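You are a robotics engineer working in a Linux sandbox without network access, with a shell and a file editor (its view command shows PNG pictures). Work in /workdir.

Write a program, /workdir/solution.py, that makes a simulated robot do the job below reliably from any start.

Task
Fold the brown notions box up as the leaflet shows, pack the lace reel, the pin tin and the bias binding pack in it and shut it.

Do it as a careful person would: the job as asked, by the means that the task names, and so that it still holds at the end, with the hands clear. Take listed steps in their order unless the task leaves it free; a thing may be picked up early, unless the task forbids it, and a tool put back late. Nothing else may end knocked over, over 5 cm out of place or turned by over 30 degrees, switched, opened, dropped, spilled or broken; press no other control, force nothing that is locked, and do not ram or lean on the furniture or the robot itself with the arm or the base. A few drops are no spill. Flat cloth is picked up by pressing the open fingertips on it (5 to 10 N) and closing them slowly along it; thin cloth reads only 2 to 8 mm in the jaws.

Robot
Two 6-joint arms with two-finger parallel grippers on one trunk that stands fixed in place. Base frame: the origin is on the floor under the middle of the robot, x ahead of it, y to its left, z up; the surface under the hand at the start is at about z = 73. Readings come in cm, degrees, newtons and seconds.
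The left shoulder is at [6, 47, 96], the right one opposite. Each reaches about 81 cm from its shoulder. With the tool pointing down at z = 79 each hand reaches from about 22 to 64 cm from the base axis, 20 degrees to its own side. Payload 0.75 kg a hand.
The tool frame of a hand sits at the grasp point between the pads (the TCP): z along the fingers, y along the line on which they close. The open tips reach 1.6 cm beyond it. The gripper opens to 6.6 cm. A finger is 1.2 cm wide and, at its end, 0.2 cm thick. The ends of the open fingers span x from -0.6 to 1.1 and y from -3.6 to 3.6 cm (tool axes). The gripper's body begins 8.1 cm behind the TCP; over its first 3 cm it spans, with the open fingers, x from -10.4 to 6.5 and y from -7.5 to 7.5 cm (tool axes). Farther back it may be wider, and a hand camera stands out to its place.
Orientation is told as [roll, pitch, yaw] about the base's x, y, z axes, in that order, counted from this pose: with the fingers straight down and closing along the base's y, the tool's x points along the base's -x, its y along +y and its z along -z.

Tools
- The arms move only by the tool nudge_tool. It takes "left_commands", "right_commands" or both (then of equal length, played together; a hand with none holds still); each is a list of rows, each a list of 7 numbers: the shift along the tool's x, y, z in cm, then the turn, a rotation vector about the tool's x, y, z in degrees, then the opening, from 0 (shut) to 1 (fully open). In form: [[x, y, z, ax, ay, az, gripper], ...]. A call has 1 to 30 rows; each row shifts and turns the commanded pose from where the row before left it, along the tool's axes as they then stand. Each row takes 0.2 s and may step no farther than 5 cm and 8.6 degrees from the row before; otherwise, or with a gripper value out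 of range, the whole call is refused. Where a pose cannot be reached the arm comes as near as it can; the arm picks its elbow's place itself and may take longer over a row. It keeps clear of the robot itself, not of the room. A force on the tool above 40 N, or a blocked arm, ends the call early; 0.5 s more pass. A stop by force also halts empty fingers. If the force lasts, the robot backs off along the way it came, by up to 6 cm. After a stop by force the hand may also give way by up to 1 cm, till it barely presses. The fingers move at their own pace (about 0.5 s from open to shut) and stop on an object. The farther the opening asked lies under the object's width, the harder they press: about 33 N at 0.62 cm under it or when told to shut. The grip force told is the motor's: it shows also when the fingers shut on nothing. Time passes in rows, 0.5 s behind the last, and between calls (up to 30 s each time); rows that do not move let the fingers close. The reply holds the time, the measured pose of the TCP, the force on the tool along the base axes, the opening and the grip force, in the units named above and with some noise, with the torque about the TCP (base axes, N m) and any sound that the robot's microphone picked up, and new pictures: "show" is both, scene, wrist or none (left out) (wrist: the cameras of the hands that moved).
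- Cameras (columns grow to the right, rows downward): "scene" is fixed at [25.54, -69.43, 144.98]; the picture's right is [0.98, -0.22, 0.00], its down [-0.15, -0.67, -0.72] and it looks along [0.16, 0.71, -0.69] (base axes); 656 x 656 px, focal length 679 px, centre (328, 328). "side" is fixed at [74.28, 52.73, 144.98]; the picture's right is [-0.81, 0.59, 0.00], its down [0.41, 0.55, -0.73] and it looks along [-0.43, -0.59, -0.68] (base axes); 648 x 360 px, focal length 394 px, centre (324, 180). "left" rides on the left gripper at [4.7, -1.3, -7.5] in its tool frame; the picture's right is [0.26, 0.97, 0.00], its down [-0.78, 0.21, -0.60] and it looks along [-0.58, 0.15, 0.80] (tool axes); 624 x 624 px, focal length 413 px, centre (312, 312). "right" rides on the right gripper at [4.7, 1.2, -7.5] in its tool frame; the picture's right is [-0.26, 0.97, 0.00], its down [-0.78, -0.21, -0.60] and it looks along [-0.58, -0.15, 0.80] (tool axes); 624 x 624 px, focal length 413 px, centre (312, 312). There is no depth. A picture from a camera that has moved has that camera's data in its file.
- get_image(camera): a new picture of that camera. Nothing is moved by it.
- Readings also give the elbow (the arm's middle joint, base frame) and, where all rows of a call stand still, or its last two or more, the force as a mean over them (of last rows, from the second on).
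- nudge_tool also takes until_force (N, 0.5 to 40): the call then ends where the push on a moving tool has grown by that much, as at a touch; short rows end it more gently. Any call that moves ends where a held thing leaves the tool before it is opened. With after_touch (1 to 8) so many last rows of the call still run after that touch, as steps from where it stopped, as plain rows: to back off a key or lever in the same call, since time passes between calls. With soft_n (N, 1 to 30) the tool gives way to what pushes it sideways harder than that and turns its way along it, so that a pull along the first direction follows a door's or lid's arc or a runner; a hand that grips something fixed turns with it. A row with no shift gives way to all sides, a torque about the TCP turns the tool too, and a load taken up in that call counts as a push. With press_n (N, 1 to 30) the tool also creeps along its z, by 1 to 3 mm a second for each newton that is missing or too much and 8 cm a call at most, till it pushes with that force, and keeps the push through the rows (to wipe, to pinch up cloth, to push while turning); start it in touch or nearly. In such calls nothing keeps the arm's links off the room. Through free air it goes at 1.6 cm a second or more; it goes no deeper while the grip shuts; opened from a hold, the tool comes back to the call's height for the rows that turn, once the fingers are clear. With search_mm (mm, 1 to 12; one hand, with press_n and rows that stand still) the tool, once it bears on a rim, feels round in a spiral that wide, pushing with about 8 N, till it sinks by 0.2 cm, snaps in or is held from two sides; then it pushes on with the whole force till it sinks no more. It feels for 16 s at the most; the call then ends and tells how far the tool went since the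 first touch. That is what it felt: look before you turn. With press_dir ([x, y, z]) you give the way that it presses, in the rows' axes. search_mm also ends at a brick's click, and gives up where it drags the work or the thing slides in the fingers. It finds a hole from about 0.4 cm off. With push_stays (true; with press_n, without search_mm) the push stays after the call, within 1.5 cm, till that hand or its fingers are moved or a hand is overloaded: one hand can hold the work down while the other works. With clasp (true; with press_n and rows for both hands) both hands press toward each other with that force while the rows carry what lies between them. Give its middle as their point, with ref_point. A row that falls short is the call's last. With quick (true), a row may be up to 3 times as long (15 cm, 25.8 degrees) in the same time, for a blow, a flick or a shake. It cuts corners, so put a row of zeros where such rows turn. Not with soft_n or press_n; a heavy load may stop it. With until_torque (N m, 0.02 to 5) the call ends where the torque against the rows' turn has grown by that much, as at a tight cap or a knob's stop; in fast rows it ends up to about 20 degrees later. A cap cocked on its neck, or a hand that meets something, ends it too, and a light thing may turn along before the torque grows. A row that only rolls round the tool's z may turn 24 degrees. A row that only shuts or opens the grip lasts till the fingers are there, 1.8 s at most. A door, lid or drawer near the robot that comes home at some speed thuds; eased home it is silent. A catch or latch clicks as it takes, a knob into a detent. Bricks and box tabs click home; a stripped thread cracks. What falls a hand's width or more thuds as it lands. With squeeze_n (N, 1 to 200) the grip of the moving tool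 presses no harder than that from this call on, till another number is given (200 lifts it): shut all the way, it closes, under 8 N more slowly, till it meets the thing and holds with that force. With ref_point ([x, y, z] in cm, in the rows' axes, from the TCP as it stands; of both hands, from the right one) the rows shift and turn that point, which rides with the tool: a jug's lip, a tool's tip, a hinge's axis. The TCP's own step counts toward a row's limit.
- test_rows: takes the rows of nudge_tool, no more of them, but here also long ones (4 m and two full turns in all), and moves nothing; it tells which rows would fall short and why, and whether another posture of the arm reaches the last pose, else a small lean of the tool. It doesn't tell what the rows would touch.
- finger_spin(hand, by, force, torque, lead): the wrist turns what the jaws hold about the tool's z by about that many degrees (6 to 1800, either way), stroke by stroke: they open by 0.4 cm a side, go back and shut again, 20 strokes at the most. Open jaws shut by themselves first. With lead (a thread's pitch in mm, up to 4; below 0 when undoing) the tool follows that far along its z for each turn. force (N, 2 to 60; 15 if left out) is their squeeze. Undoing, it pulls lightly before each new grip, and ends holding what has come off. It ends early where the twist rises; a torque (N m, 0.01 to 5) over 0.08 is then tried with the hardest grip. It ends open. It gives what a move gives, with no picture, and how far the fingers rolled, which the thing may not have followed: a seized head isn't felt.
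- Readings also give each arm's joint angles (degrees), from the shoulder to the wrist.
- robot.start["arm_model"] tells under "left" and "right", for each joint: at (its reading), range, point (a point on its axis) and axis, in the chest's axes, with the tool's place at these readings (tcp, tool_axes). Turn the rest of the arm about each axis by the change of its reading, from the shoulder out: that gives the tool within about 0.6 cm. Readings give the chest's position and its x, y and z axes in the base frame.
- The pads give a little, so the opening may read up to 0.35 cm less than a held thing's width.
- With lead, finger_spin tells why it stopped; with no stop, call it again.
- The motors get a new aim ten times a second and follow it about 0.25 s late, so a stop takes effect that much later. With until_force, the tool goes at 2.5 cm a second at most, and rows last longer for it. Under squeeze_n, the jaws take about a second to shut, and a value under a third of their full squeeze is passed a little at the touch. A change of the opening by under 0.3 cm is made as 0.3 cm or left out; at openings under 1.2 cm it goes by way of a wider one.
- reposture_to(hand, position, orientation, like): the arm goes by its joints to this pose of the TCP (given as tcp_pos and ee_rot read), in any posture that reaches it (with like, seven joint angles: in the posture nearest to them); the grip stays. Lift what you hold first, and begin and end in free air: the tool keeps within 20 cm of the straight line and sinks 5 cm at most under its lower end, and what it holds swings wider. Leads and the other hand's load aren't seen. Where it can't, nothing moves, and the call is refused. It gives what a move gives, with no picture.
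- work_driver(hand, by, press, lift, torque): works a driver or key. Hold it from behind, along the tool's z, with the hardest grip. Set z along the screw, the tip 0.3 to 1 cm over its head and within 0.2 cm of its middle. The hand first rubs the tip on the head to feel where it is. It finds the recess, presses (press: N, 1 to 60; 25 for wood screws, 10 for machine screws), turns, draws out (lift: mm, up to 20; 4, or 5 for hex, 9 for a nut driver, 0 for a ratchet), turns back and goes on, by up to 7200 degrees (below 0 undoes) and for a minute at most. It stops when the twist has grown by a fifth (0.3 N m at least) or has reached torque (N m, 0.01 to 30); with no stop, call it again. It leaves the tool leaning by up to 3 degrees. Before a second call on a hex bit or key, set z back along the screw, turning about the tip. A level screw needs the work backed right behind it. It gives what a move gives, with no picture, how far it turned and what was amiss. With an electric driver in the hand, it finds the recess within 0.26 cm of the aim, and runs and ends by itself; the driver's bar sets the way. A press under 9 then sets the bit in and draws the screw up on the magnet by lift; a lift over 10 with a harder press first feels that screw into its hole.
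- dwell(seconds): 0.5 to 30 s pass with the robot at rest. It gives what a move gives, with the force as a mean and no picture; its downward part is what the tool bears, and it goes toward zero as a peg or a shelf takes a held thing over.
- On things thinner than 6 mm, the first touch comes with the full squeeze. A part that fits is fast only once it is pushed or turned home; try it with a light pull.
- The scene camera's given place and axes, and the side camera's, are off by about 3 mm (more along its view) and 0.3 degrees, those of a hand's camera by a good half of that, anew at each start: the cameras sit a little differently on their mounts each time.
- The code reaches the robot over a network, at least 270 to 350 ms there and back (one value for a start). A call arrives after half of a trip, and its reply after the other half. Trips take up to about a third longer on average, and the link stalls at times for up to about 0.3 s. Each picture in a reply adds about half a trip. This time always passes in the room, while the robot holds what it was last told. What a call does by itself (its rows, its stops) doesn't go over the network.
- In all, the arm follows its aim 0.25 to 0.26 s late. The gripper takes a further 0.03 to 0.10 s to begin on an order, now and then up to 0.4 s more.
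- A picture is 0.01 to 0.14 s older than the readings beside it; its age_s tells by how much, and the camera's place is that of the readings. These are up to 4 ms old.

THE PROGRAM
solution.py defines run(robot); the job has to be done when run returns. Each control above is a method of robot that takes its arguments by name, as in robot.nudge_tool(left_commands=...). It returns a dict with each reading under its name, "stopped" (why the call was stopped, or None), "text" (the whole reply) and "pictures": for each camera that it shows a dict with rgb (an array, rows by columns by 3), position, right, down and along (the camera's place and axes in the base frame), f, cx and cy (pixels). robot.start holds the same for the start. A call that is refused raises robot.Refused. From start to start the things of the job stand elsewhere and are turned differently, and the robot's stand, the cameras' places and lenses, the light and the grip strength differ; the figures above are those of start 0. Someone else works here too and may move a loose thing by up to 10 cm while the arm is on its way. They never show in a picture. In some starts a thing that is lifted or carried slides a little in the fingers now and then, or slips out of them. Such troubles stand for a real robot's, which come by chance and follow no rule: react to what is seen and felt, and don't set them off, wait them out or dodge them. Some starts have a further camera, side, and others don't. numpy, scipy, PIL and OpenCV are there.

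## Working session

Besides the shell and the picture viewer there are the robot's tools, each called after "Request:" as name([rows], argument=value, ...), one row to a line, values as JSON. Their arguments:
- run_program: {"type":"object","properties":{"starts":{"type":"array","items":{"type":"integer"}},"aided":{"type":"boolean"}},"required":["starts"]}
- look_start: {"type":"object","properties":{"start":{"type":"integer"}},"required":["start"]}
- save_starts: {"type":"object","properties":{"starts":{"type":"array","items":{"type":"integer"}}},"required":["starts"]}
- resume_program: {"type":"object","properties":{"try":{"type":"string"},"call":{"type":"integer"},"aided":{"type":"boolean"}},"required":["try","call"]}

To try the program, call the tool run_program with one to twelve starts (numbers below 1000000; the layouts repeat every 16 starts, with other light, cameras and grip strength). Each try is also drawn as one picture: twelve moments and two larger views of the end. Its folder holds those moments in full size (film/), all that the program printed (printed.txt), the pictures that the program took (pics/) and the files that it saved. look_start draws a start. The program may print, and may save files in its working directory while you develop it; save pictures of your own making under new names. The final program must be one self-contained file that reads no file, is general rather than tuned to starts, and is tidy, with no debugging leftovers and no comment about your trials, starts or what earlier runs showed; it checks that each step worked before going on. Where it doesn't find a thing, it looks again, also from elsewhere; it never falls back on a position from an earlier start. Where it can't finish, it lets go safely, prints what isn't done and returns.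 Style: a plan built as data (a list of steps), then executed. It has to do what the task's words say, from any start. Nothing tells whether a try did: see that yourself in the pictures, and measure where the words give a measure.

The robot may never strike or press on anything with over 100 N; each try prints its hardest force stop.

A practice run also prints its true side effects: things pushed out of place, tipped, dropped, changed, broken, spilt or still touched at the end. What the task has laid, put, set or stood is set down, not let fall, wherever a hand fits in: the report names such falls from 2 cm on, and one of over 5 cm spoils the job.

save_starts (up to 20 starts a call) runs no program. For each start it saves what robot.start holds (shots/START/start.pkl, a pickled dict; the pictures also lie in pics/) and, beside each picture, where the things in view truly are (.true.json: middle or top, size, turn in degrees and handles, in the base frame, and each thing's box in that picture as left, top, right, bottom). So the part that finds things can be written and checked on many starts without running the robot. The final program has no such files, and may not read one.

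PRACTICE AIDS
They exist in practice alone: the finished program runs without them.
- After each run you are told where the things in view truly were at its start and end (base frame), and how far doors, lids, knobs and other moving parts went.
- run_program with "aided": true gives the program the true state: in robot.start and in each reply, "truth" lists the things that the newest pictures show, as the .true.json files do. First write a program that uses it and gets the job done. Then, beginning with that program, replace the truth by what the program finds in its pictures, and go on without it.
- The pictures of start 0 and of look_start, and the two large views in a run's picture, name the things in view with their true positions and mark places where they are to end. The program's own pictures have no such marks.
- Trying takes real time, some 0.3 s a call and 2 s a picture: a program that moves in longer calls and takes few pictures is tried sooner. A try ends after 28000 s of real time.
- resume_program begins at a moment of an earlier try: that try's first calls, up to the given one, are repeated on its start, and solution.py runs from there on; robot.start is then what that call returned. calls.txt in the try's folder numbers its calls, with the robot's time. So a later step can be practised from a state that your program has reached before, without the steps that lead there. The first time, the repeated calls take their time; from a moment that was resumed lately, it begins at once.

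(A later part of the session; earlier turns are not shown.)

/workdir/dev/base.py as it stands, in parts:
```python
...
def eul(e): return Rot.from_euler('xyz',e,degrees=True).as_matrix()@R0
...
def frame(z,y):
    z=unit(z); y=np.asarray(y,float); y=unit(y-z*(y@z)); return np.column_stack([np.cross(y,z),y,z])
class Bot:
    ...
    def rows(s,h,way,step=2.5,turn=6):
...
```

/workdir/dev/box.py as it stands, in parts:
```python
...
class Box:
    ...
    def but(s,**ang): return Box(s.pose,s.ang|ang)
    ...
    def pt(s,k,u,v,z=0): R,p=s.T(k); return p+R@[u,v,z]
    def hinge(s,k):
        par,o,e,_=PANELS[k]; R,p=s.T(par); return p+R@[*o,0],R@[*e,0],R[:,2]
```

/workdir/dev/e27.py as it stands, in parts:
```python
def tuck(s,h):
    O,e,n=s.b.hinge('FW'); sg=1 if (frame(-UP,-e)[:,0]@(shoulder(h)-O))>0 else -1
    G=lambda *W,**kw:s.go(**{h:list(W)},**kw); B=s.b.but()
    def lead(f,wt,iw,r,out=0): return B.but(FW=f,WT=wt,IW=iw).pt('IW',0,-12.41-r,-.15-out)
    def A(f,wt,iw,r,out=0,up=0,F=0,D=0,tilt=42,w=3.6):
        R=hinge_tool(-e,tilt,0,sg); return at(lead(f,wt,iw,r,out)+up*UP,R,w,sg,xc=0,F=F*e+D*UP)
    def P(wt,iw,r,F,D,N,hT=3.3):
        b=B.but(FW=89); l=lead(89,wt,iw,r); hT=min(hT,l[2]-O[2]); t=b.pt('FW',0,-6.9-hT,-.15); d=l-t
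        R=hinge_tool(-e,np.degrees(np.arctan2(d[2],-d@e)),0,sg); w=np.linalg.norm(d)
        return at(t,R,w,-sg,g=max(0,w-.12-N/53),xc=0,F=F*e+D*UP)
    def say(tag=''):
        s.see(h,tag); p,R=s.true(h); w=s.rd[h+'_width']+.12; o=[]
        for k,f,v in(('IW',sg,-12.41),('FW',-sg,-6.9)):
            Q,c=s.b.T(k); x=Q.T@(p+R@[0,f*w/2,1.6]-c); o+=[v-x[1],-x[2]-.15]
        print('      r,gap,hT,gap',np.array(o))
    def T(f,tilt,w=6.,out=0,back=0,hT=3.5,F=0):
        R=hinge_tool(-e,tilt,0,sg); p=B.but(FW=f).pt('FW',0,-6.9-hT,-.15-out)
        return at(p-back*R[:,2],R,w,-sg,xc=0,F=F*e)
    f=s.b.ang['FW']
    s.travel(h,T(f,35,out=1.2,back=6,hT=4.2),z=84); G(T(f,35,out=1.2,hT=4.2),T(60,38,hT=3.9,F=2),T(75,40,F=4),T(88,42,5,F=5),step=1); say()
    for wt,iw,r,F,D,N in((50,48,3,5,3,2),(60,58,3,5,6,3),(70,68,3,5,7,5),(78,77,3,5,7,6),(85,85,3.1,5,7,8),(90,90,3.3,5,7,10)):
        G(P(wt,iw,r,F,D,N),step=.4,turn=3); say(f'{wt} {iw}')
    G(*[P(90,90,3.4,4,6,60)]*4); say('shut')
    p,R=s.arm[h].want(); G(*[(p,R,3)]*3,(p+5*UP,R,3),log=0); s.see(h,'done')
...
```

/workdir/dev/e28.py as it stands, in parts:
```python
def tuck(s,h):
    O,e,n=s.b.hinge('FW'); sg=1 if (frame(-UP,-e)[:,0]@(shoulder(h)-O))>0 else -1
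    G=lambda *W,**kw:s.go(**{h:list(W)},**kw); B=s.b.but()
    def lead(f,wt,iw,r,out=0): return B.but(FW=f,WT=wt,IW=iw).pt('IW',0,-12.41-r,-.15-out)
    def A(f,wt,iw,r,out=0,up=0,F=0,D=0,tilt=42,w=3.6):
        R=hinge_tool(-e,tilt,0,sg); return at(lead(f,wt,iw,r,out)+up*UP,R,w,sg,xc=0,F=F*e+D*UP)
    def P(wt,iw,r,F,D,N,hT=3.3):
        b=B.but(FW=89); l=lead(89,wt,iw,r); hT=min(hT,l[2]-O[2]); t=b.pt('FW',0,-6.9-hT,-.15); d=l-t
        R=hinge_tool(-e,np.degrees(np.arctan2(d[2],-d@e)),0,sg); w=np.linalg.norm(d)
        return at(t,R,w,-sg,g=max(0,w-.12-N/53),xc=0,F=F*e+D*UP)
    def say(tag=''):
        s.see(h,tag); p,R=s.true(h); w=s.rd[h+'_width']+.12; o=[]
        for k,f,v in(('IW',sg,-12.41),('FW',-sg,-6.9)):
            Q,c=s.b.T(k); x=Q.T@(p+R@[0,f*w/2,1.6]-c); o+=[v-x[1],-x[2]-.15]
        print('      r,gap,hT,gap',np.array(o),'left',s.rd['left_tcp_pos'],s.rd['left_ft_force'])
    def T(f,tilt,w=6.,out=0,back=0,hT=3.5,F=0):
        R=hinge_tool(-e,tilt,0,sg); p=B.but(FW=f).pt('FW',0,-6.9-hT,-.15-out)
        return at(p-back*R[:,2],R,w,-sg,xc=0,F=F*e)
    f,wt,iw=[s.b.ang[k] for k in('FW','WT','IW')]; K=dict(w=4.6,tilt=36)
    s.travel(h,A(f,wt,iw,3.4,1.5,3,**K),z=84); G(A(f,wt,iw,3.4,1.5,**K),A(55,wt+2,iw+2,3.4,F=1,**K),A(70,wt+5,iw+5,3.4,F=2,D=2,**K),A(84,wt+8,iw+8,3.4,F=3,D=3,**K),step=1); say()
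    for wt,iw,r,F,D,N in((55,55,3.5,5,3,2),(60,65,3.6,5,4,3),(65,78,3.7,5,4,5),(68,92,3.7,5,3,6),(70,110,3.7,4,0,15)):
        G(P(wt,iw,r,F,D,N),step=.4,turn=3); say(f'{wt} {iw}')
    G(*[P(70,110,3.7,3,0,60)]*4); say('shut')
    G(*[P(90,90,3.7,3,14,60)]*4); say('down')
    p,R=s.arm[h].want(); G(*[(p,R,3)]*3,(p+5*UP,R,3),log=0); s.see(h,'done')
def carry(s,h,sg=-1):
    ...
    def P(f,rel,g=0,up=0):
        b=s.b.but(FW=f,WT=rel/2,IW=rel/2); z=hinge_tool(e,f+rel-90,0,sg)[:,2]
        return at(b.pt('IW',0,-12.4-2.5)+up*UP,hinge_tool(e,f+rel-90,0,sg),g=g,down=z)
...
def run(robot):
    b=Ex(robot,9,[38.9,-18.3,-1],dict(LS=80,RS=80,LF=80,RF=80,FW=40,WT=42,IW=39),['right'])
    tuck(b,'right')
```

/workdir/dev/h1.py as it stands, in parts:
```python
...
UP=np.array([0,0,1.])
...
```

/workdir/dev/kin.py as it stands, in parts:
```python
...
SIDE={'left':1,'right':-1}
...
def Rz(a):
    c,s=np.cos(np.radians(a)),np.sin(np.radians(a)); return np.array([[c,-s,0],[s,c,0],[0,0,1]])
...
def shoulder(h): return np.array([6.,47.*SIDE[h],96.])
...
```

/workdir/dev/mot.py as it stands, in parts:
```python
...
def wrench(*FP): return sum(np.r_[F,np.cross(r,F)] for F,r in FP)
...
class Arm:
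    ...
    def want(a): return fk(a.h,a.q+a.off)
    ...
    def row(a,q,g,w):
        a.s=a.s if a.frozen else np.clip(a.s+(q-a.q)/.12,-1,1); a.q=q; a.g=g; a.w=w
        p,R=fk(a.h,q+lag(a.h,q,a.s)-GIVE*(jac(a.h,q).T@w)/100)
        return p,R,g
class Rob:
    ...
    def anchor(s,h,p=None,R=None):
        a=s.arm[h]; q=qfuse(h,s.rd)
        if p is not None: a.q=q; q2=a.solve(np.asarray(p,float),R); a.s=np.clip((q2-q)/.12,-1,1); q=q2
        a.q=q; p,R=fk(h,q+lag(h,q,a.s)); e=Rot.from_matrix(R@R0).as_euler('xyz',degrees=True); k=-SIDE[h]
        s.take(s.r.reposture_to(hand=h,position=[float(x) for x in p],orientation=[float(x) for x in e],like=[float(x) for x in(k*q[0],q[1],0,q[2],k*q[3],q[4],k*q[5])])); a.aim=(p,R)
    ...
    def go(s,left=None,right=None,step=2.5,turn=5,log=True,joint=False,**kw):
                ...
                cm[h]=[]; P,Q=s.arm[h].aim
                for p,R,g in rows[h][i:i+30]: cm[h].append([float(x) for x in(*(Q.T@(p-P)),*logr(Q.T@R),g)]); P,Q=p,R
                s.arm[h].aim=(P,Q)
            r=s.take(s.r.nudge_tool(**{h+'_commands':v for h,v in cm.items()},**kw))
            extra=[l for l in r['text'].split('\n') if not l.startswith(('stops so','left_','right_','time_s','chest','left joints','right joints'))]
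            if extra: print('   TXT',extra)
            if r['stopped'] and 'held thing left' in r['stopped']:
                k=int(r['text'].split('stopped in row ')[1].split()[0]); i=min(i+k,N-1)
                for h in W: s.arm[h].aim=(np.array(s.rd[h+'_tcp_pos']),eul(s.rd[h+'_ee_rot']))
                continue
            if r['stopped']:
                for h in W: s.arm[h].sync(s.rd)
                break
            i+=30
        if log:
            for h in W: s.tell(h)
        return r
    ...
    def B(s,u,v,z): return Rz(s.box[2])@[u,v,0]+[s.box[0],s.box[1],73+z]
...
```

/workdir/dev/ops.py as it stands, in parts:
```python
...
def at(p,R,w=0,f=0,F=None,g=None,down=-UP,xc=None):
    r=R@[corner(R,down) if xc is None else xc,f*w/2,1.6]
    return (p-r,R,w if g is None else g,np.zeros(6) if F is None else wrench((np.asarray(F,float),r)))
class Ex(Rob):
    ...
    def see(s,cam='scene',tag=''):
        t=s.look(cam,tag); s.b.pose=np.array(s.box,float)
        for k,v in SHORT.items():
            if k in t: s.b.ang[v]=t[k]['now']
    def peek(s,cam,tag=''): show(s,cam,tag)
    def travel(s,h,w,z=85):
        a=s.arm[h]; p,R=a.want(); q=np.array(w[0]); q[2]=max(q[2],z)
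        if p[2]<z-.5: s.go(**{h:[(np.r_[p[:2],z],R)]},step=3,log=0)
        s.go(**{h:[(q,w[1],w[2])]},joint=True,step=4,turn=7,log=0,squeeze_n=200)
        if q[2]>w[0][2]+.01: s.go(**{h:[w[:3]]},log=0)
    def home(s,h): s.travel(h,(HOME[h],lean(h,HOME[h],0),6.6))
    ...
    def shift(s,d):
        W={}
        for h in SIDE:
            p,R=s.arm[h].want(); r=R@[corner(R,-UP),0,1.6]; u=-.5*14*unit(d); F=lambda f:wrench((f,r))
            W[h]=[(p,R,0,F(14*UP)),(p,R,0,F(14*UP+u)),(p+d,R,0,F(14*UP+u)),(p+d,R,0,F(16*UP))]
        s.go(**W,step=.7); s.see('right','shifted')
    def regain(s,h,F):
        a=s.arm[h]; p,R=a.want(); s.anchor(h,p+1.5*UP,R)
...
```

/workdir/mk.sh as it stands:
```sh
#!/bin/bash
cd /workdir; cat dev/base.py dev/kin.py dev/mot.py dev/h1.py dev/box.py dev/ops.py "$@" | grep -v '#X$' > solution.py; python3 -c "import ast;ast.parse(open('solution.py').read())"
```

Request:
resume_program(try="057_start9", call=202, aided=true)

```text
start 9: the program ran to its end; ended at 376 s after 23 calls; force stops 0; side effects: notions box front is still touched; notions box inner is still touched; notions box lid is still touched; picture: runs/059_start9/film.png
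truly, at the start (base frame, cm): brown notions box middle [44.6, -11.6, 73.1], turned 3.0 degrees; lace reel middle [44.2, 34.4, 73.9], turned -4.0 degrees; brown notions box inside top [44.6, -11.4, 73.3], turned 3.0 degrees; pin tin middle [34.6, -34.6, 73.9], turned 95.0 degrees; bias binding pack middle [32.8, 25.2, 73.8], turned -43.0 degrees; brown notions box left front ear middle [34.0, -21.6, 73.1], turned to -0.0 degrees (shut 90.0, open 0.0); brown notions box left side middle [33.5, -12.1, 73.1], turned to 0.0 degrees (shut 90.0, open 0.0); brown notions box front wall middle [45.0, -20.9, 73.1], turned to -0.0 degrees (shut 90.0, open 0.0); brown notions box wall top middle [45.1, -23.6, 73.1], turned to -0.0 degrees (shut 90.0, open 0.0); brown notions box inner wall middle [45.3, -26.3, 73.1], turned to 0.0 degrees (shut 90.0, open 0.0); brown notions box lid flap middle [43.4, 14.9, 73.1], turned to 0.0 degrees (shut 90.0, open 0.0); brown notions box left back ear middle [33.1, -2.8, 73.1], turned to 0.0 degrees (shut 90.0, open 0.0); brown notions box back wall middle [44.2, -2.3, 73.1], turned to -0.0 degrees (shut 90.0, open 0.0); brown notions box left lid wing middle [33.8, 6.4, 73.1], turned to 0.0 degrees (shut 90.0, open 0.0); brown notions box lid middle [43.8, 6.5, 73.1], turned to -0.0 degrees (shut 90.0, open 0.0); brown notions box right front ear middle [56.1, -20.6, 73.1], turned to -0.0 degrees (shut 90.0, open 0.0)
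truly, at the end (base frame, cm): brown notions box middle [39.5, -19.1, 75.4], turned 1.0 degrees; lace reel middle [44.2, 34.4, 73.9], turned -4.0 degrees; brown notions box inside top [39.5, -18.9, 75.5], turned 1.0 degrees; pin tin middle [55.9, -42.2, 73.9], turned 95.0 degrees; bias binding pack middle [32.8, 25.2, 73.8], turned -43.0 degrees; brown notions box wall top middle [39.6, -25.4, 81.5], turned to 53.8 degrees (shut 90.0, open 0.0); brown notions box inner wall middle [39.6, -23.4, 80.1], turned to 76.6 degrees (shut 90.0, open 0.0); brown notions box front wall middle [39.6, -25.8, 78.9], turned to 83.4 degrees (shut 90.0, open 0.0); brown notions box lid middle [39.2, -1.1, 73.5], turned to 3.5 degrees (shut 90.0, open 0.0); brown notions box lid flap middle [39.1, 7.2, 73.2], turned to 2.4 degrees (shut 90.0, open 0.0); brown notions box left front ear middle [33.8, -25.3, 78.9], turned to 89.0 degrees (shut 90.0, open 0.0); brown notions box right front ear middle [45.4, -25.2, 78.9], turned to 89.0 degrees (shut 90.0, open 0.0); brown notions box left side middle [30.8, -18.9, 77.8], turned to 88.0 degrees (shut 90.0, open 0.0); brown notions box right lid wing middle [49.2, -0.7, 73.5], turned to 0.1 degrees (shut 90.0, open 0.0); brown notions box left lid wing middle [29.2, -1.0, 73.5], turned to 0.1 degrees (shut 90.0, open 0.0); brown notions box right side middle [48.2, -18.6, 77.8], turned to 88.0 degrees (shut 90.0, open 0.0)
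truly, parts that move: brown notions box left front ear turns from 90 (shut) to 0 (open) degrees: -0 at the start, -0 to 108.4 on the way, 89 at the end; brown notions box left side turns from 90 (shut) to 0 (open) degrees: 0 at the start, 0 to 88.3 on the way, 88 at the end; brown notions box front wall turns from 90 (shut) to 0 (open) degrees: -0 at the start, -0 to 90.6 on the way, 83.4 at the end; brown notions box wall top turns from 90 (shut) to 0 (open) degrees: -0 at the start, -0 to 78.3 on the way, 53.8 at the end; brown notions box inner wall turns from 90 (shut) to 0 (open) degrees: 0 at the start, 0 to 104.4 on the way, 76.6 at the end; brown notions box lid flap turns from 90 (shut) to 0 (open) degrees: 0 at the start, 0 to 2.5 on the way, 2.4 at the end; brown notions box left back ear turns from 90 (shut) to 0 (open) degrees: 0 at the start, 0 to 0 on the way, 0 at the end; brown notions box back wall turns from 90 (shut) to 0 (open) degrees: -0 at the start, -0 to 1.5 on the way, -0 at the end
#4 t=354 r e=[-0.15 -0.1  -0.06] er=[-0.1  0.2  0. ] F=[-8. -7. 10.] w=4.71 g=3.2
    [5] [38.9, -18.3, 73.1] -1.0 0 LS=82 RS=82 LF=108 RF=108 FW=82 WT=51 IW=47
      r,gap,hT,gap [3.53 0.02 2.6  0.03] left [38.99, 2.29, 75.2] [-0.9, 0.5, 19.6]
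   TXT ['stopped in row 5 (right hand): the held thing left the tool; the commanded pose is now the measured one']
#7 t=358 r e=[0.06 0.25 0.3 ] er=[ 0.1 -0.2 -0.3] F=[-7. -8.  4.] w=3.9 g=2.5
   55 55 [8] [39.1, -18.1, 73.5] 0.0 3 LS=86 RS=86 LF=94 RF=94 FW=91 WT=58 IW=54
      r,gap,hT,gap [ 3.19  0.45  3.61 -0.03] left [39.1, 2.39, 75.23] [-0.5, 1.7, 1.8]
   TXT ['stopped in row 2 (right hand): the held thing left the tool; the commanded pose is now the measured one']
#10 t=362 r e=[-0.09  1.15  0.52] er=[ 1.  -0.9  0.6] F=[-5. -4.  4.] w=3.74 g=0.0
   60 65 [11] [39.0, -16.7, 73.1] -1.0 0 LS=86 LF=89 RF=89 FW=86 WT=62 IW=58
      r,gap,hT,gap [ 3.22 -0.03  3.79  0.25] left [39.14, 2.4, 75.25] [-1.5, 1.3, 0.4]
#12 t=364 r e=[-0.05  1.37  0.74] er=[ 1.1 -1.   1.1] F=[2. 3. 6.] w=2.96 g=0.9
   65 78 [13] [39.0, -16.5, 73.1] 0.0 0 LS=87 LF=89 RF=89 FW=87 WT=68 IW=71
      r,gap,hT,gap [ 2.93 -0.03  3.02  0.26] left [39.14, 2.4, 75.25] [-1.8, 2.1, 1.1]
#14 t=366 r e=[-0.04  1.51  0.71] er=[ 1.1 -1.   1.2] F=[1. 2. 6.] w=2.03 g=1.7
   68 92 [15] [38.9, -16.6, 73.2] 0.0 0 LS=88 LF=90 RF=90 FW=88 WT=78 IW=80
      r,gap,hT,gap [2.87 0.01 2.37 0.08] left [39.14, 2.4, 75.25] [0.4, -1.2, 0.4]
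#16 t=368 r e=[-0.03  2.01  1.  ] er=[ 1.5 -1.4  1.2] F=[ 4.  7. 10.] w=1.25 g=23.7
   70 110 [17] [38.9, -16.4, 73.1] 0.0 0 LS=88 LF=90 RF=90 FW=89 WT=73 IW=99
      r,gap,hT,gap [ 2.7  -0.02  2.34  0.03] left [39.14, 2.4, 75.24] [1.3, -0.9, -0.1]
#18 t=370 r e=[-0.05  1.97  0.99] er=[ 1.7 -1.4  1.2] F=[2. 7. 9.] w=1.14 g=20.7
   shut [19] [38.9, -16.4, 73.2] 0.0 0 LS=88 LF=90 RF=90 FW=89 WT=72 IW=102
      r,gap,hT,gap [ 2.69 -0.06  2.33  0.02] left [39.13, 2.41, 75.24] [0.7, -0.2, 0.4]
#20 t=372 r e=[-0.03  1.89  1.22] er=[ 1.8 -1.5  1.2] F=[-4.  2. 29.] w=1.07 g=18.4
   down [21] [38.9, -16.4, 73.2] 0.0 0 LS=88 LF=90 RF=90 FW=90 WT=70 IW=104
      r,gap,hT,gap [ 2.71 -0.08  2.32  0.05] left [39.13, 2.41, 75.24] [0.4, -0.3, 0.4]
   done [23] [39.5, -19.1, 75.4] 1.0 9 LS=88 RS=88 LF=89 RF=89 FW=84 WT=54 IW=77 LID=4 FL=2
```

```bash
cd /workdir
python3 - <<'E'
s=open('/workdir/dev/mot.py').read()
s=s.replace("""                for h in W: s.arm[h].aim=(np.array(s.rd[h+'_tcp_pos']),eul(s.rd[h+'_ee_rot']))
                continue""","""                for h in SIDE:
                    a=s.arm[h]
                    if h not in W: W[h]=0; rows[h]=[(*a.aim,a.g)]*N
                    a.aim=(np.array(s.rd[h+'_tcp_pos']),eul(s.rd[h+'_ee_rot']))
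                continue""")
open('/workdir/dev/mot.py','w').write(s)
s=open('/workdir/dev/e28.py').read()
a=s.index("    f,wt,iw=[s.b"); b=s.index("    G(*[P(70,110,3.7,3,0,60)]")
s=s[:a]+'''    f=s.b.ang['FW']
    s.travel(h,T(f,25,6.6,out=1.2,back=7,hT=4.4),z=86); G(T(f,25,6.6,out=1.2,hT=4.4),T(60,25,6.6,hT=4,F=2),T(75,28,6.6,F=4),T(88,32,6.6,F=5),T(88,42,6.6,F=5),T(88,40,5.2,F=5),step=1); say()
    for wt,iw,r,F,D,N in((48,48,3.8,5,3,1),(58,60,3.8,5,4,3),(65,75,3.8,5,4,5),(68,92,3.8,5,4,6),(68,112,3.8,4,2,15)):
        G(P(wt,iw,r,F,D,N),step=.4,turn=3); say(f'{wt} {iw}')
'''+s[b:]
s=s.replace("G(*[(p,R,3)]*3,(p+5*UP,R,3),log=0)","G(*[(p,R,2.5)]*3,*[(p,R,6)]*3,(p+6*UP,R,6.6),log=0)")
s=s.replace("    tuck(b,'right')","""    a=b.arm['left']; p,R=a.want(); a.g=0; a.aim=a.row(a.q,0,wrench((12*UP,R@[0,0,1.6])))[:2]
    tuck(b,'right')""")
open('/workdir/dev/e28.py','w').write(s)
E
./mk.sh dev/e28.py
```

```text
(no output)
```

Request:
resume_program(try="057_start9", call=202, aided=true)

```text
start 9: the program ran to its end; ended at 377 s after 22 calls; force stops 0; side effects: notions box lid is still touched; picture: runs/060_start9/film.png
truly, at the start (base frame, cm): brown notions box middle [44.6, -11.6, 73.1], turned 3.0 degrees; lace reel middle [44.2, 34.4, 73.9], turned -4.0 degrees; brown notions box inside top [44.6, -11.4, 73.3], turned 3.0 degrees; pin tin middle [34.6, -34.6, 73.9], turned 95.0 degrees; bias binding pack middle [32.8, 25.2, 73.8], turned -43.0 degrees; brown notions box left front ear middle [34.0, -21.6, 73.1], turned to -0.0 degrees (shut 90.0, open 0.0); brown notions box left side middle [33.5, -12.1, 73.1], turned to 0.0 degrees (shut 90.0, open 0.0); brown notions box front wall middle [45.0, -20.9, 73.1],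 turned to -0.0 degrees (shut 90.0, open 0.0); brown notions box wall top middle [45.1, -23.6, 73.1], turned to -0.0 degrees (shut 90.0, open 0.0); brown notions box inner wall middle [45.3, -26.3, 73.1], turned to 0.0 degrees (shut 90.0, open 0.0); brown notions box lid flap middle [43.4, 14.9, 73.1], turned to 0.0 degrees (shut 90.0, open 0.0); brown notions box left back ear middle [33.1, -2.8, 73.1], turned to 0.0 degrees (shut 90.0, open 0.0); brown notions box back wall middle [44.2, -2.3, 73.1], turned to -0.0 degrees (shut 90.0, open 0.0); brown notions box left lid wing middle [33.8, 6.4, 73.1], turned to 0.0 degrees (shut 90.0, open 0.0); brown notions box lid middle [43.8, 6.5, 73.1], turned to -0.0 degrees (shut 90.0, open 0.0); brown notions box right front ear middle [56.1, -20.6, 73.1], turned to -0.0 degrees (shut 90.0, open 0.0)
truly, at the end (base frame, cm): brown notions box middle [38.9, -18.2, 73.2], turned -1.0 degrees; lace reel middle [44.2, 34.4, 73.9], turned -4.0 degrees; brown notions box inside top [38.9, -18.0, 73.3], turned -1.0 degrees; pin tin middle [55.9, -42.2, 73.9], turned 95.0 degrees; bias binding pack middle [32.8, 25.2, 73.8], turned -43.0 degrees; brown notions box lid middle [39.2, -0.1, 73.1], turned to 0.0 degrees (shut 90.0, open 0.0); brown notions box inner wall middle [38.8, -25.9, 78.5], turned to 63.3 degrees (shut 90.0, open 0.0); brown notions box wall top middle [38.8, -28.1, 77.3], turned to 42.9 degrees (shut 90.0, open 0.0); brown notions box lid flap middle [39.3, 8.3, 73.1], turned to 0.1 degrees (shut 90.0, open 0.0); brown notions box front wall middle [38.8, -26.6, 75.0], turned to 51.4 degrees (shut 90.0, open 0.0); brown notions box left front ear middle [32.7, -25.1, 75.9], turned to 81.2 degrees (shut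 90.0, open 0.0); brown notions box right front ear middle [44.9, -25.3, 75.9], turned to 81.9 degrees (shut 90.0, open 0.0); brown notions box right lid wing middle [49.2, 0.1, 73.2], turned to 0.1 degrees (shut 90.0, open 0.0); brown notions box left lid wing middle [29.2, 0.3, 73.2], turned to 0.1 degrees (shut 90.0, open 0.0); brown notions box back wall middle [39.0, -8.9, 73.1], turned to -0.0 degrees (shut 90.0, open 0.0); brown notions box left side middle [29.9, -18.1, 75.5], turned to 82.2 degrees (shut 90.0, open 0.0)
truly, parts that move: brown notions box left front ear turns from 90 (shut) to 0 (open) degrees: -0 at the start, -0 to 97.4 on the way, 81.2 at the end; brown notions box left side turns from 90 (shut) to 0 (open) degrees: 0 at the start, 0 to 88.4 on the way, 82.2 at the end; brown notions box front wall turns from 90 (shut) to 0 (open) degrees: -0 at the start, -0 to 91.4 on the way, 51.4 at the end; brown notions box wall top turns from 90 (shut) to 0 (open) degrees: -0 at the start, -0 to 71.5 on the way, 42.9 at the end; brown notions box inner wall turns from 90 (shut) to 0 (open) degrees: 0 at the start, 0 to 110.5 on the way, 63.3 at the end; brown notions box lid flap turns from 90 (shut) to 0 (open) degrees: 0 at the start, 0 to 0.1 on the way, 0.1 at the end; brown notions box left back ear turns from 90 (shut) to 0 (open) degrees: 0 at the start, 0 to 0 on the way, 0 at the end; brown notions box back wall turns from 90 (shut) to 0 (open) degrees: -0 at the start, -0 to -0 on the way, -0 at the end
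#5 t=356 r e=[-0.12  0.23 -0.12] er=[-0.2  0.   0.3] F=[-2. -4.  4.] w=5.23 g=0.7
    [6] [38.9, -18.3, 73.1] -1.0 0 LS=79 RS=80 LF=97 RF=97 FW=90 WT=36 IW=38
      r,gap,hT,gap [ 3.77  0.25  3.32 -0.01] left [38.98, 2.29, 75.2] [-2.2, 1.3, 19.8]
#7 t=358 r e=[-0.05  0.06  0.04] er=[ 0.3 -0.1 -0.3] F=[-1. -6.  4.] w=4.63 g=0.1
   48 48 [8] [38.9, -18.3, 73.1] -1.0 0 LS=81 RS=81 LF=97 RF=97 FW=91 WT=33 IW=61
      r,gap,hT,gap [ 3.77 -0.05  3.34  0.04] left [38.99, 2.29, 75.2] [-0.1, 0.2, 19.5]
#9 t=361 r e=[0.01 0.03 0.09] er=[ 0.1 -0.1 -0.3] F=[-5. -9.  9.] w=4.03 g=2.2
   58 60 [10] [38.9, -18.3, 73.1] -1.0 0 LS=83 RS=83 LF=94 RF=94 FW=91 WT=40 IW=76
      r,gap,hT,gap [ 3.82 -0.05  3.38  0.05] left [38.99, 2.29, 75.2] [-1.9, 2.0, 20.2]
#11 t=364 r e=[0.1  0.02 0.47] er=[-0.  -0.2  0.1] F=[-5. -9. 17.] w=3.22 g=5.7
   65 75 [12] [38.9, -18.3, 73.1] -1.0 0 LS=85 RS=85 LF=93 RF=93 FW=91 WT=44 IW=92
      r,gap,hT,gap [3.61 0.04 2.8  0.05] left [39.0, 2.3, 75.19] [-1.7, 2.7, 19.0]
#13 t=366 r e=[0.15 0.02 0.55] er=[ 0.1 -0.5  0.4] F=[-1. -7. 21.] w=2.16 g=12.6
   68 92 [14] [38.9, -18.3, 73.1] -1.0 0 LS=87 RS=87 LF=92 RF=92 FW=90 WT=55 IW=104
      r,gap,hT,gap [3.39 0.15 2.13 0.04] left [39.02, 2.32, 75.19] [-0.1, 1.9, 19.3]
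#15 t=368 r e=[0.03 0.07 0.07] er=[ 0.  -0.1  0.2] F=[ 4. -1. 10.] w=0.83 g=19.1
   68 112 [16] [38.9, -18.2, 73.2] -1.0 0 LS=88 RS=88 LF=90 RF=90 FW=90 WT=70 IW=110
      r,gap,hT,gap [ 3.69 -0.06  1.35  0.05] left [39.0, 2.37, 75.18] [-1.2, 0.8, 21.1]
#17 t=370 r e=[0.01 0.06 0.  ] er=[ 0.  -0.2  0.2] F=[ 4. -0. -4.] w=0.83 g=19.1
   shut [18] [38.9, -18.2, 73.2] -1.0 0 LS=88 RS=88 LF=90 RF=90 FW=90 WT=70 IW=110
      r,gap,hT,gap [ 3.68 -0.06  1.36  0.05] left [38.99, 2.37, 75.19] [-2.7, 2.9, 22.5]
#19 t=372 r e=[0.04 0.03 0.23] er=[ 0.  -0.1  0.1] F=[-6. -7. 27.] w=0.83 g=19.5
   down [20] [38.9, -18.2, 73.2] -1.0 0 LS=88 RS=88 LF=90 RF=90 FW=90 WT=72 IW=109
      r,gap,hT,gap [ 3.68 -0.07  1.34  0.06] left [39.0, 2.36, 75.18] [-0.1, 1.5, 19.4]
   done [22] [38.9, -18.2, 73.2] -1.0 0 LS=82 LF=81 RF=82 FW=51 WT=43 IW=63
```

```bash
cd /workdir; python3 - <<'E'
s=open('/workdir/dev/e28.py').read()
a=s.index("    f=s.b.ang['FW']"); b=s.index("    p,R=s.arm[h].want(); G(*[(p,R,2.5)]")
s=s[:a]+'''    f,wt,iw=[s.b.ang[k] for k in('FW','WT','IW')]; K=dict(w=4.7,tilt=34); r=3.6
    s.travel(h,A(f,wt,iw,r,1.5,3,**K),z=84); G(A(f,wt,iw,r,1.5,**K),A(55,wt+2,iw+2,r,F=1,**K),A(70,wt+5,iw+5,r,F=2,D=2,**K),A(82,wt+8,iw+8,r,F=2,D=3,**K),step=1); say()
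    for wt,iw,r,F,D,N in((58,56,3.6,2,3,2),(66,65,3.6,2,4,3),(74,74,3.6,3,5,5),(78,82,3.7,4,7,6)):
        G(P(wt,iw,r,F,D,N),step=.4,turn=3); say(f'{wt} {iw}')
    G(*[P(80,90+2*i,3.8+.04*i,4,10,60) for i in range(6)],squeeze_n=25); say('shut')
    G(*[P(90,90,4,3,16,60)]*4,squeeze_n=200); say('down')
'''+s[b:]
s=s.replace("b=B.but(FW=89); l=lead(89,","b=B.but(FW=88); l=lead(88,")
open('/workdir/dev/e29.py','w').write(s)
E
./mk.sh dev/e29.py
```

```text
(no output)
```

Request:
resume_program(try="057_start9", call=202, aided=true)

```text
start 9: the program ran to its end; ended at 376 s after 21 calls; force stops 0; side effects: notions box lid is still touched; picture: runs/061_start9/film.png
truly, at the start (base frame, cm): brown notions box middle [44.6, -11.6, 73.1], turned 3.0 degrees; lace reel middle [44.2, 34.4, 73.9], turned -4.0 degrees; brown notions box inside top [44.6, -11.4, 73.3], turned 3.0 degrees; pin tin middle [34.6, -34.6, 73.9], turned 95.0 degrees; bias binding pack middle [32.8, 25.2, 73.8], turned -43.0 degrees; brown notions box left front ear middle [34.0, -21.6, 73.1], turned to -0.0 degrees (shut 90.0, open 0.0); brown notions box left side middle [33.5, -12.1, 73.1], turned to 0.0 degrees (shut 90.0, open 0.0); brown notions box front wall middle [45.0, -20.9, 73.1], turned to -0.0 degrees (shut 90.0, open 0.0); brown notions box wall top middle [45.1, -23.6, 73.1], turned to -0.0 degrees (shut 90.0, open 0.0); brown notions box inner wall middle [45.3, -26.3, 73.1], turned to 0.0 degrees (shut 90.0, open 0.0); brown notions box lid flap middle [43.4, 14.9, 73.1], turned to 0.0 degrees (shut 90.0, open 0.0); brown notions box left back ear middle [33.1, -2.8, 73.1], turned to 0.0 degrees (shut 90.0, open 0.0); brown notions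 box back wall middle [44.2, -2.3, 73.1], turned to -0.0 degrees (shut 90.0, open 0.0); brown notions box left lid wing middle [33.8, 6.4, 73.1], turned to 0.0 degrees (shut 90.0, open 0.0); brown notions box lid middle [43.8, 6.5, 73.1], turned to -0.0 degrees (shut 90.0, open 0.0); brown notions box right front ear middle [56.1, -20.6, 73.1], turned to -0.0 degrees (shut 90.0, open 0.0)
truly, at the end (base frame, cm): brown notions box middle [39.2, -18.0, 73.2], turned 0.0 degrees; lace reel middle [44.2, 34.4, 73.9], turned -4.0 degrees; brown notions box inside top [39.2, -17.8, 73.3], turned 0.0 degrees; pin tin middle [55.9, -42.2, 73.9], turned 95.0 degrees; bias binding pack middle [32.8, 25.2, 73.8], turned -43.0 degrees; brown notions box lid middle [39.3, 0.2, 73.1], turned to 0.1 degrees (shut 90.0, open 0.0); brown notions box wall top middle [39.2, -24.6, 78.0], turned to 74.6 degrees (shut 90.0, open 0.0); brown notions box lid flap middle [39.3, 8.5, 73.2], turned to 0.1 degrees (shut 90.0, open 0.0); brown notions box inner wall middle [39.2, -24.2, 75.8], turned to 104.3 degrees (shut 90.0, open 0.0); brown notions box front wall middle [39.2, -24.9, 75.6], turned to 89.6 degrees (shut 90.0, open 0.0); brown notions box left front ear middle [33.4, -24.5, 75.6], turned to 89.6 degrees (shut 90.0, open 0.0); brown notions box right front ear middle [45.0, -24.6, 75.6], turned to 89.6 degrees (shut 90.0, open 0.0); brown notions box right lid wing middle [49.3, 0.4, 73.2], turned to 0.1 degrees (shut 90.0, open 0.0); brown notions box left lid wing middle [29.3, 0.5, 73.2], turned to 0.1 degrees (shut 90.0, open 0.0); brown notions box back wall middle [39.3, -8.6, 73.2], turned to -0.1 degrees (shut 90.0, open 0.0); brown notions box left side middle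 [30.5, -17.9, 75.6], turned to 88.5 degrees (shut 90.0, open 0.0)
truly, parts that move: brown notions box left front ear turns from 90 (shut) to 0 (open) degrees: -0 at the start, -0 to 116.3 on the way, 89.6 at the end; brown notions box left side turns from 90 (shut) to 0 (open) degrees: 0 at the start, 0 to 90.2 on the way, 88.5 at the end; brown notions box front wall turns from 90 (shut) to 0 (open) degrees: -0 at the start, -0 to 91.4 on the way, 89.6 at the end; brown notions box wall top turns from 90 (shut) to 0 (open) degrees: -0 at the start, -0 to 78.3 on the way, 74.6 at the end; brown notions box inner wall turns from 90 (shut) to 0 (open) degrees: 0 at the start, 0 to 106 on the way, 104.3 at the end; brown notions box lid flap turns from 90 (shut) to 0 (open) degrees: 0 at the start, 0 to 0.1 on the way, 0.1 at the end; brown notions box left back ear turns from 90 (shut) to 0 (open) degrees: 0 at the start, 0 to 0 on the way, 0 at the end; brown notions box back wall turns from 90 (shut) to 0 (open) degrees: -0 at the start, -0.1 to -0 on the way, -0.1 at the end
#4 t=354 r e=[-0.14 -0.13 -0.05] er=[0.2 0.3 0. ] F=[-6. -6. 10.] w=4.81 g=3.2
    [5] [38.9, -18.3, 73.1] -1.0 0 LS=82 RS=82 LF=105 RF=104 FW=79 WT=52 IW=48
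      r,gap,hT,gap [3.83 0.01 2.83 0.02] left [38.99, 2.29, 75.2] [-1.2, 0.5, 19.5]
   TXT ['stopped in row 5 (right hand): the held thing left the tool; the commanded pose is now the measured one']
#7 t=359 r e=[0.18 0.08 0.44] er=[ 0.5 -0.4  0.3] F=[-10.  -8.  10.] w=3.8 g=0.8
#7 t=359 l e=[0.08 0.06 0.  ] er=[-0.  -0.   0.1] F=[-1.  1.  6.] w=0.0 g=23.6
   58 56 [8] [39.1, -18.2, 73.1] 0.0 0 LS=85 RS=87 LF=94 RF=92 FW=91 WT=52 IW=54
      r,gap,hT,gap [ 3.18 -0.04  3.74  0.05] left [39.04, 2.36, 75.21] [-1.1, 1.0, 6.3]
#9 t=361 r e=[0.38 0.12 0.46] er=[ 0.4 -0.9 -0.3] F=[-6. -6.  6.] w=3.46 g=0.6
   66 65 [10] [39.2, -18.2, 73.1] 0.0 0 LS=86 RS=87 LF=94 RF=93 FW=91 WT=63 IW=61
      r,gap,hT,gap [ 3.17 -0.01  3.39  0.08] left [39.06, 2.39, 75.22] [-0.6, 1.0, 5.9]
   TXT ['stopped in row 3 (right hand): the held thing left the tool; the commanded pose is now the measured one']
#12 t=365 r e=[0.47 0.09 0.4 ] er=[ 0.4 -1.   0.3] F=[ 4. -1.  7.] w=2.63 g=2.7
#12 t=365 l e=[0.13 0.13 0.01] er=[ 0.1 -0.1  0.1] F=[ 1. -2.  6.] w=0.0 g=23.1
   74 74 [13] [39.2, -18.1, 73.1] 0.0 0 LS=88 RS=88 LF=93 RF=93 FW=91 WT=72 IW=74
      r,gap,hT,gap [ 3.04 -0.06  2.5   0.14] left [39.1, 2.43, 75.22] [0.9, -1.5, 5.8]
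#14 t=366 r e=[0.35 0.18 0.33] er=[ 0.2 -0.6  0.4] F=[ 3. -2.  8.] w=2.18 g=3.2
   78 82 [15] [39.2, -18.0, 73.1] 0.0 0 LS=88 RS=88 LF=91 RF=91 FW=90 WT=78 IW=82
      r,gap,hT,gap [3.28 0.05 1.92 0.18] left [39.1, 2.47, 75.22] [0.5, 0.4, 4.1]
#16 t=369 r e=[0.36 0.25 0.68] er=[ 0.4 -0.9  0.4] F=[-0. -5. 21.] w=0.86 g=22.0
   shut [17] [39.2, -18.0, 73.2] 0.0 0 LS=88 RS=88 LF=90 RF=90 FW=90 WT=74 IW=106
      r,gap,hT,gap [ 3.36 -0.04  1.62  0.06] left [39.12, 2.5, 75.21] [1.1, 1.4, 5.4]
#18 t=372 r e=[0.36 0.25 0.79] er=[ 0.5 -0.9  0.4] F=[-5. -5. 28.] w=0.83 g=22.6
   down [19] [39.2, -18.0, 73.2] 0.0 0 LS=89 RS=89 LF=90 RF=90 FW=90 WT=75 IW=105
      r,gap,hT,gap [ 3.36 -0.05  1.61  0.04] left [39.12, 2.5, 75.21] [0.6, 0.6, 4.4]
   done [21] [39.2, -18.0, 73.2] 0.0 0 LS=88 LF=90 RF=90 FW=90 WT=75 IW=104
```

```bash
cd /workdir
cat > dev/e30.py <<'E'
def run(robot):
    s=Ex(robot,9,[39.2,-18.0,0],dict(LS=88,RS=88,LF=90,RF=90,FW=90,WT=75,IW=104),['right']); h='right'
    G=lambda *W,**kw:s.go(**{h:list(W)},**kw)
    O,e,n=s.b.hinge('FW'); p=s.b.pt('WT',0,-11.7-.55,-.15); R=frame(-UP,np.cross(e,UP))
    if R[:,0]@(shoulder(h)-p)<0: R=R@Rz(180)
    s.travel(h,at(p+2*UP,R,0,g=1.5),z=82); G(at(p+.3*UP,R,g=1.5)); s.arm[h].frozen=True
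    for F in(8,14,20,25,30):
        r=G(*[at(p+.3*UP,R,g=1.5)]*6,press_n=F,push_stays=True); print({k:v for k,v in r.items() if k not in('text','truth','pictures') and not k.startswith(('left','right','chest'))}); s.peek(h,str(F))
    s.arm[h].frozen=False; G(at(p+4*UP,R,g=6.6)); s.anchor(h); s.see(h); s.home(h); s.see()
E
./mk.sh dev/e30.py; tail -1 runs/061_start9/calls.txt
```

```text
223 375.8 s get_image
```

Request:
resume_program(try="061_start9", call=223, aided=true)

```text
start 9: the program ran to its end; ended at 404 s after 20 calls; force stops 0; side effects: notions box lid is still touched; picture: runs/062_start9/film.png
truly, at the start (base frame, cm): brown notions box middle [44.6, -11.6, 73.1], turned 3.0 degrees; lace reel middle [44.2, 34.4, 73.9], turned -4.0 degrees; brown notions box inside top [44.6, -11.4, 73.3], turned 3.0 degrees; pin tin middle [34.6, -34.6, 73.9], turned 95.0 degrees; bias binding pack middle [32.8, 25.2, 73.8], turned -43.0 degrees; brown notions box left front ear middle [34.0, -21.6, 73.1], turned to -0.0 degrees (shut 90.0, open 0.0); brown notions box left side middle [33.5, -12.1, 73.1], turned to 0.0 degrees (shut 90.0, open 0.0); brown notions box front wall middle [45.0, -20.9, 73.1], turned to -0.0 degrees (shut 90.0, open 0.0); brown notions box wall top middle [45.1, -23.6, 73.1], turned to -0.0 degrees (shut 90.0, open 0.0); brown notions box inner wall middle [45.3, -26.3, 73.1], turned to 0.0 degrees (shut 90.0, open 0.0); brown notions box lid flap middle [43.4, 14.9, 73.1], turned to 0.0 degrees (shut 90.0, open 0.0); brown notions box left back ear middle [33.1, -2.8, 73.1], turned to 0.0 degrees (shut 90.0, open 0.0); brown notions box back wall middle [44.2, -2.3, 73.1], turned to -0.0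 degrees (shut 90.0, open 0.0); brown notions box left lid wing middle [33.8, 6.4, 73.1], turned to 0.0 degrees (shut 90.0, open 0.0); brown notions box lid middle [43.8, 6.5, 73.1], turned to -0.0 degrees (shut 90.0, open 0.0); brown notions box right front ear middle [56.1, -20.6, 73.1], turned to -0.0 degrees (shut 90.0, open 0.0)
truly, at the end (base frame, cm): brown notions box middle [38.2, -18.1, 73.2], turned -2.0 degrees; lace reel middle [44.2, 34.4, 73.9], turned -4.0 degrees; brown notions box inside top [38.2, -17.9, 73.3], turned -2.0 degrees; pin tin middle [55.9, -42.2, 73.9], turned 95.0 degrees; bias binding pack middle [32.8, 25.2, 73.8], turned -43.0 degrees; brown notions box lid middle [39.0, 0.0, 73.1], turned to 0.0 degrees (shut 90.0, open 0.0); brown notions box lid flap middle [39.3, 8.4, 73.2], turned to 0.1 degrees (shut 90.0, open 0.0); brown notions box right lid wing middle [49.0, -0.1, 73.2], turned to 0.1 degrees (shut 90.0, open 0.0); brown notions box left lid wing middle [29.0, 0.7, 73.2], turned to 0.1 degrees (shut 90.0, open 0.0); brown notions box back wall middle [38.6, -8.8, 73.2], turned to -0.0 degrees (shut 90.0, open 0.0); brown notions box right back ear middle [47.6, -9.2, 75.5], turned to -6.8 degrees (shut 90.0, open 0.0); brown notions box left back ear middle [29.6, -8.5, 75.5], turned to -7.5 degrees (shut 90.0, open 0.0); brown notions box wall top middle [37.9, -24.7, 78.0], turned to 89.9 degrees (shut 90.0, open 0.0); brown notions box right side middle [46.9, -18.4, 75.6], turned to 89.3 degrees (shut 90.0, open 0.0); brown notions box left side middle [29.6, -17.7, 75.6], turned to 89.3 degrees (shut 90.0, open 0.0); brown notions box left front ear middle [32.2, -24.4, 75.6], turned to 89.6 degrees (shut 90.0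, open 0.0)
truly, parts that move: brown notions box left front ear turns from 90 (shut) to 0 (open) degrees: -0 at the start, -0 to 116.3 on the way, 89.6 at the end; brown notions box left side turns from 90 (shut) to 0 (open) degrees: 0 at the start, 0 to 90.2 on the way, 89.3 at the end; brown notions box front wall turns from 90 (shut) to 0 (open) degrees: -0 at the start, -0 to 91.4 on the way, 89.4 at the end; brown notions box wall top turns from 90 (shut) to 0 (open) degrees: -0 at the start, -0 to 89.9 on the way, 89.9 at the end; brown notions box inner wall turns from 90 (shut) to 0 (open) degrees: 0 at the start, 0 to 106 on the way, 89.2 at the end; brown notions box lid flap turns from 90 (shut) to 0 (open) degrees: 0 at the start, 0 to 0.1 on the way, 0.1 at the end; brown notions box left back ear turns from 90 (shut) to 0 (open) degrees: 0 at the start, -7.5 to 0 on the way, -7.5 at the end; brown notions box back wall turns from 90 (shut) to 0 (open) degrees: -0 at the start, -0.1 to -0 on the way, -0 at the end
#4 t=383 r e=[ 0.02  0.08 -0.05] er=[-0.1  0.   0.2] F=[1. 0. 4.] w=1.51 g=0.1
   TXT ['heard: click, click']
#5 t=385 r e=[ 0.02  0.26 -0.36] er=[ 0.  -0.2  0.2] F=[-2. -2. 11.] w=1.56 g=1.5
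{'stopped': None, 'time_s': 385.1, 'heard': 'click, click'}
   8 [6] [39.2, -18.0, 73.1] 0.0 0 LS=89 RS=89 LF=91 RF=91 FW=90 WT=80 IW=99
#7 t=388 r e=[ 0.04  0.28 -0.37] er=[ 0.1 -0.3  0.2] F=[-4. -3. 14.] w=1.59 g=1.8
{'stopped': None, 'time_s': 387.6}
   14 [8] [39.2, -18.0, 73.1] 0.0 0 LS=89 RS=89 LF=91 RF=91 FW=91 WT=80 IW=99
#9 t=390 r e=[ 0.07  0.3  -0.44] er=[ 0.1 -0.4  0.3] F=[-5. -4. 22.] w=1.61 g=3.3
{'stopped': None, 'time_s': 390.1}
   20 [10] [39.2, -18.0, 73.1] 0.0 0 LS=89 RS=89 LF=90 RF=90 FW=91 WT=87 IW=92
#11 t=393 r e=[ 0.1   0.3  -0.47] er=[ 0.2 -0.5  0.3] F=[-5. -4. 30.] w=1.66 g=4.4
{'stopped': None, 'time_s': 392.6}
   25 [12] [39.2, -18.0, 73.1] 0.0 0 LS=89 RS=89 LF=90 RF=90 FW=91 WT=90 IW=90
#13 t=395 r e=[ 0.15  0.3  -0.47] er=[ 0.3 -0.6  0.3] F=[-8. -6. 35.] w=1.69 g=5.3
{'stopped': None, 'time_s': 395.1}
   30 [14] [39.3, -18.0, 73.1] 0.0 0 LS=89 RS=89 LF=90 RF=90 FW=91 WT=90 IW=89
#15 t=397 r e=[-0.1   0.07 -1.92] er=[-0.3  0.2  0.4] F=[ 0.  0. -7.] w=6.6 g=0.1
    [17] [38.2, -18.1, 73.2] -2.0 0 RS=89 LF=90 RF=90 FW=89 WT=90 IW=89
    [20] [38.2, -18.1, 73.2] -2.0 0 LS=89 RS=89 LF=90 LB=-8 RB=-7 WT=90
```

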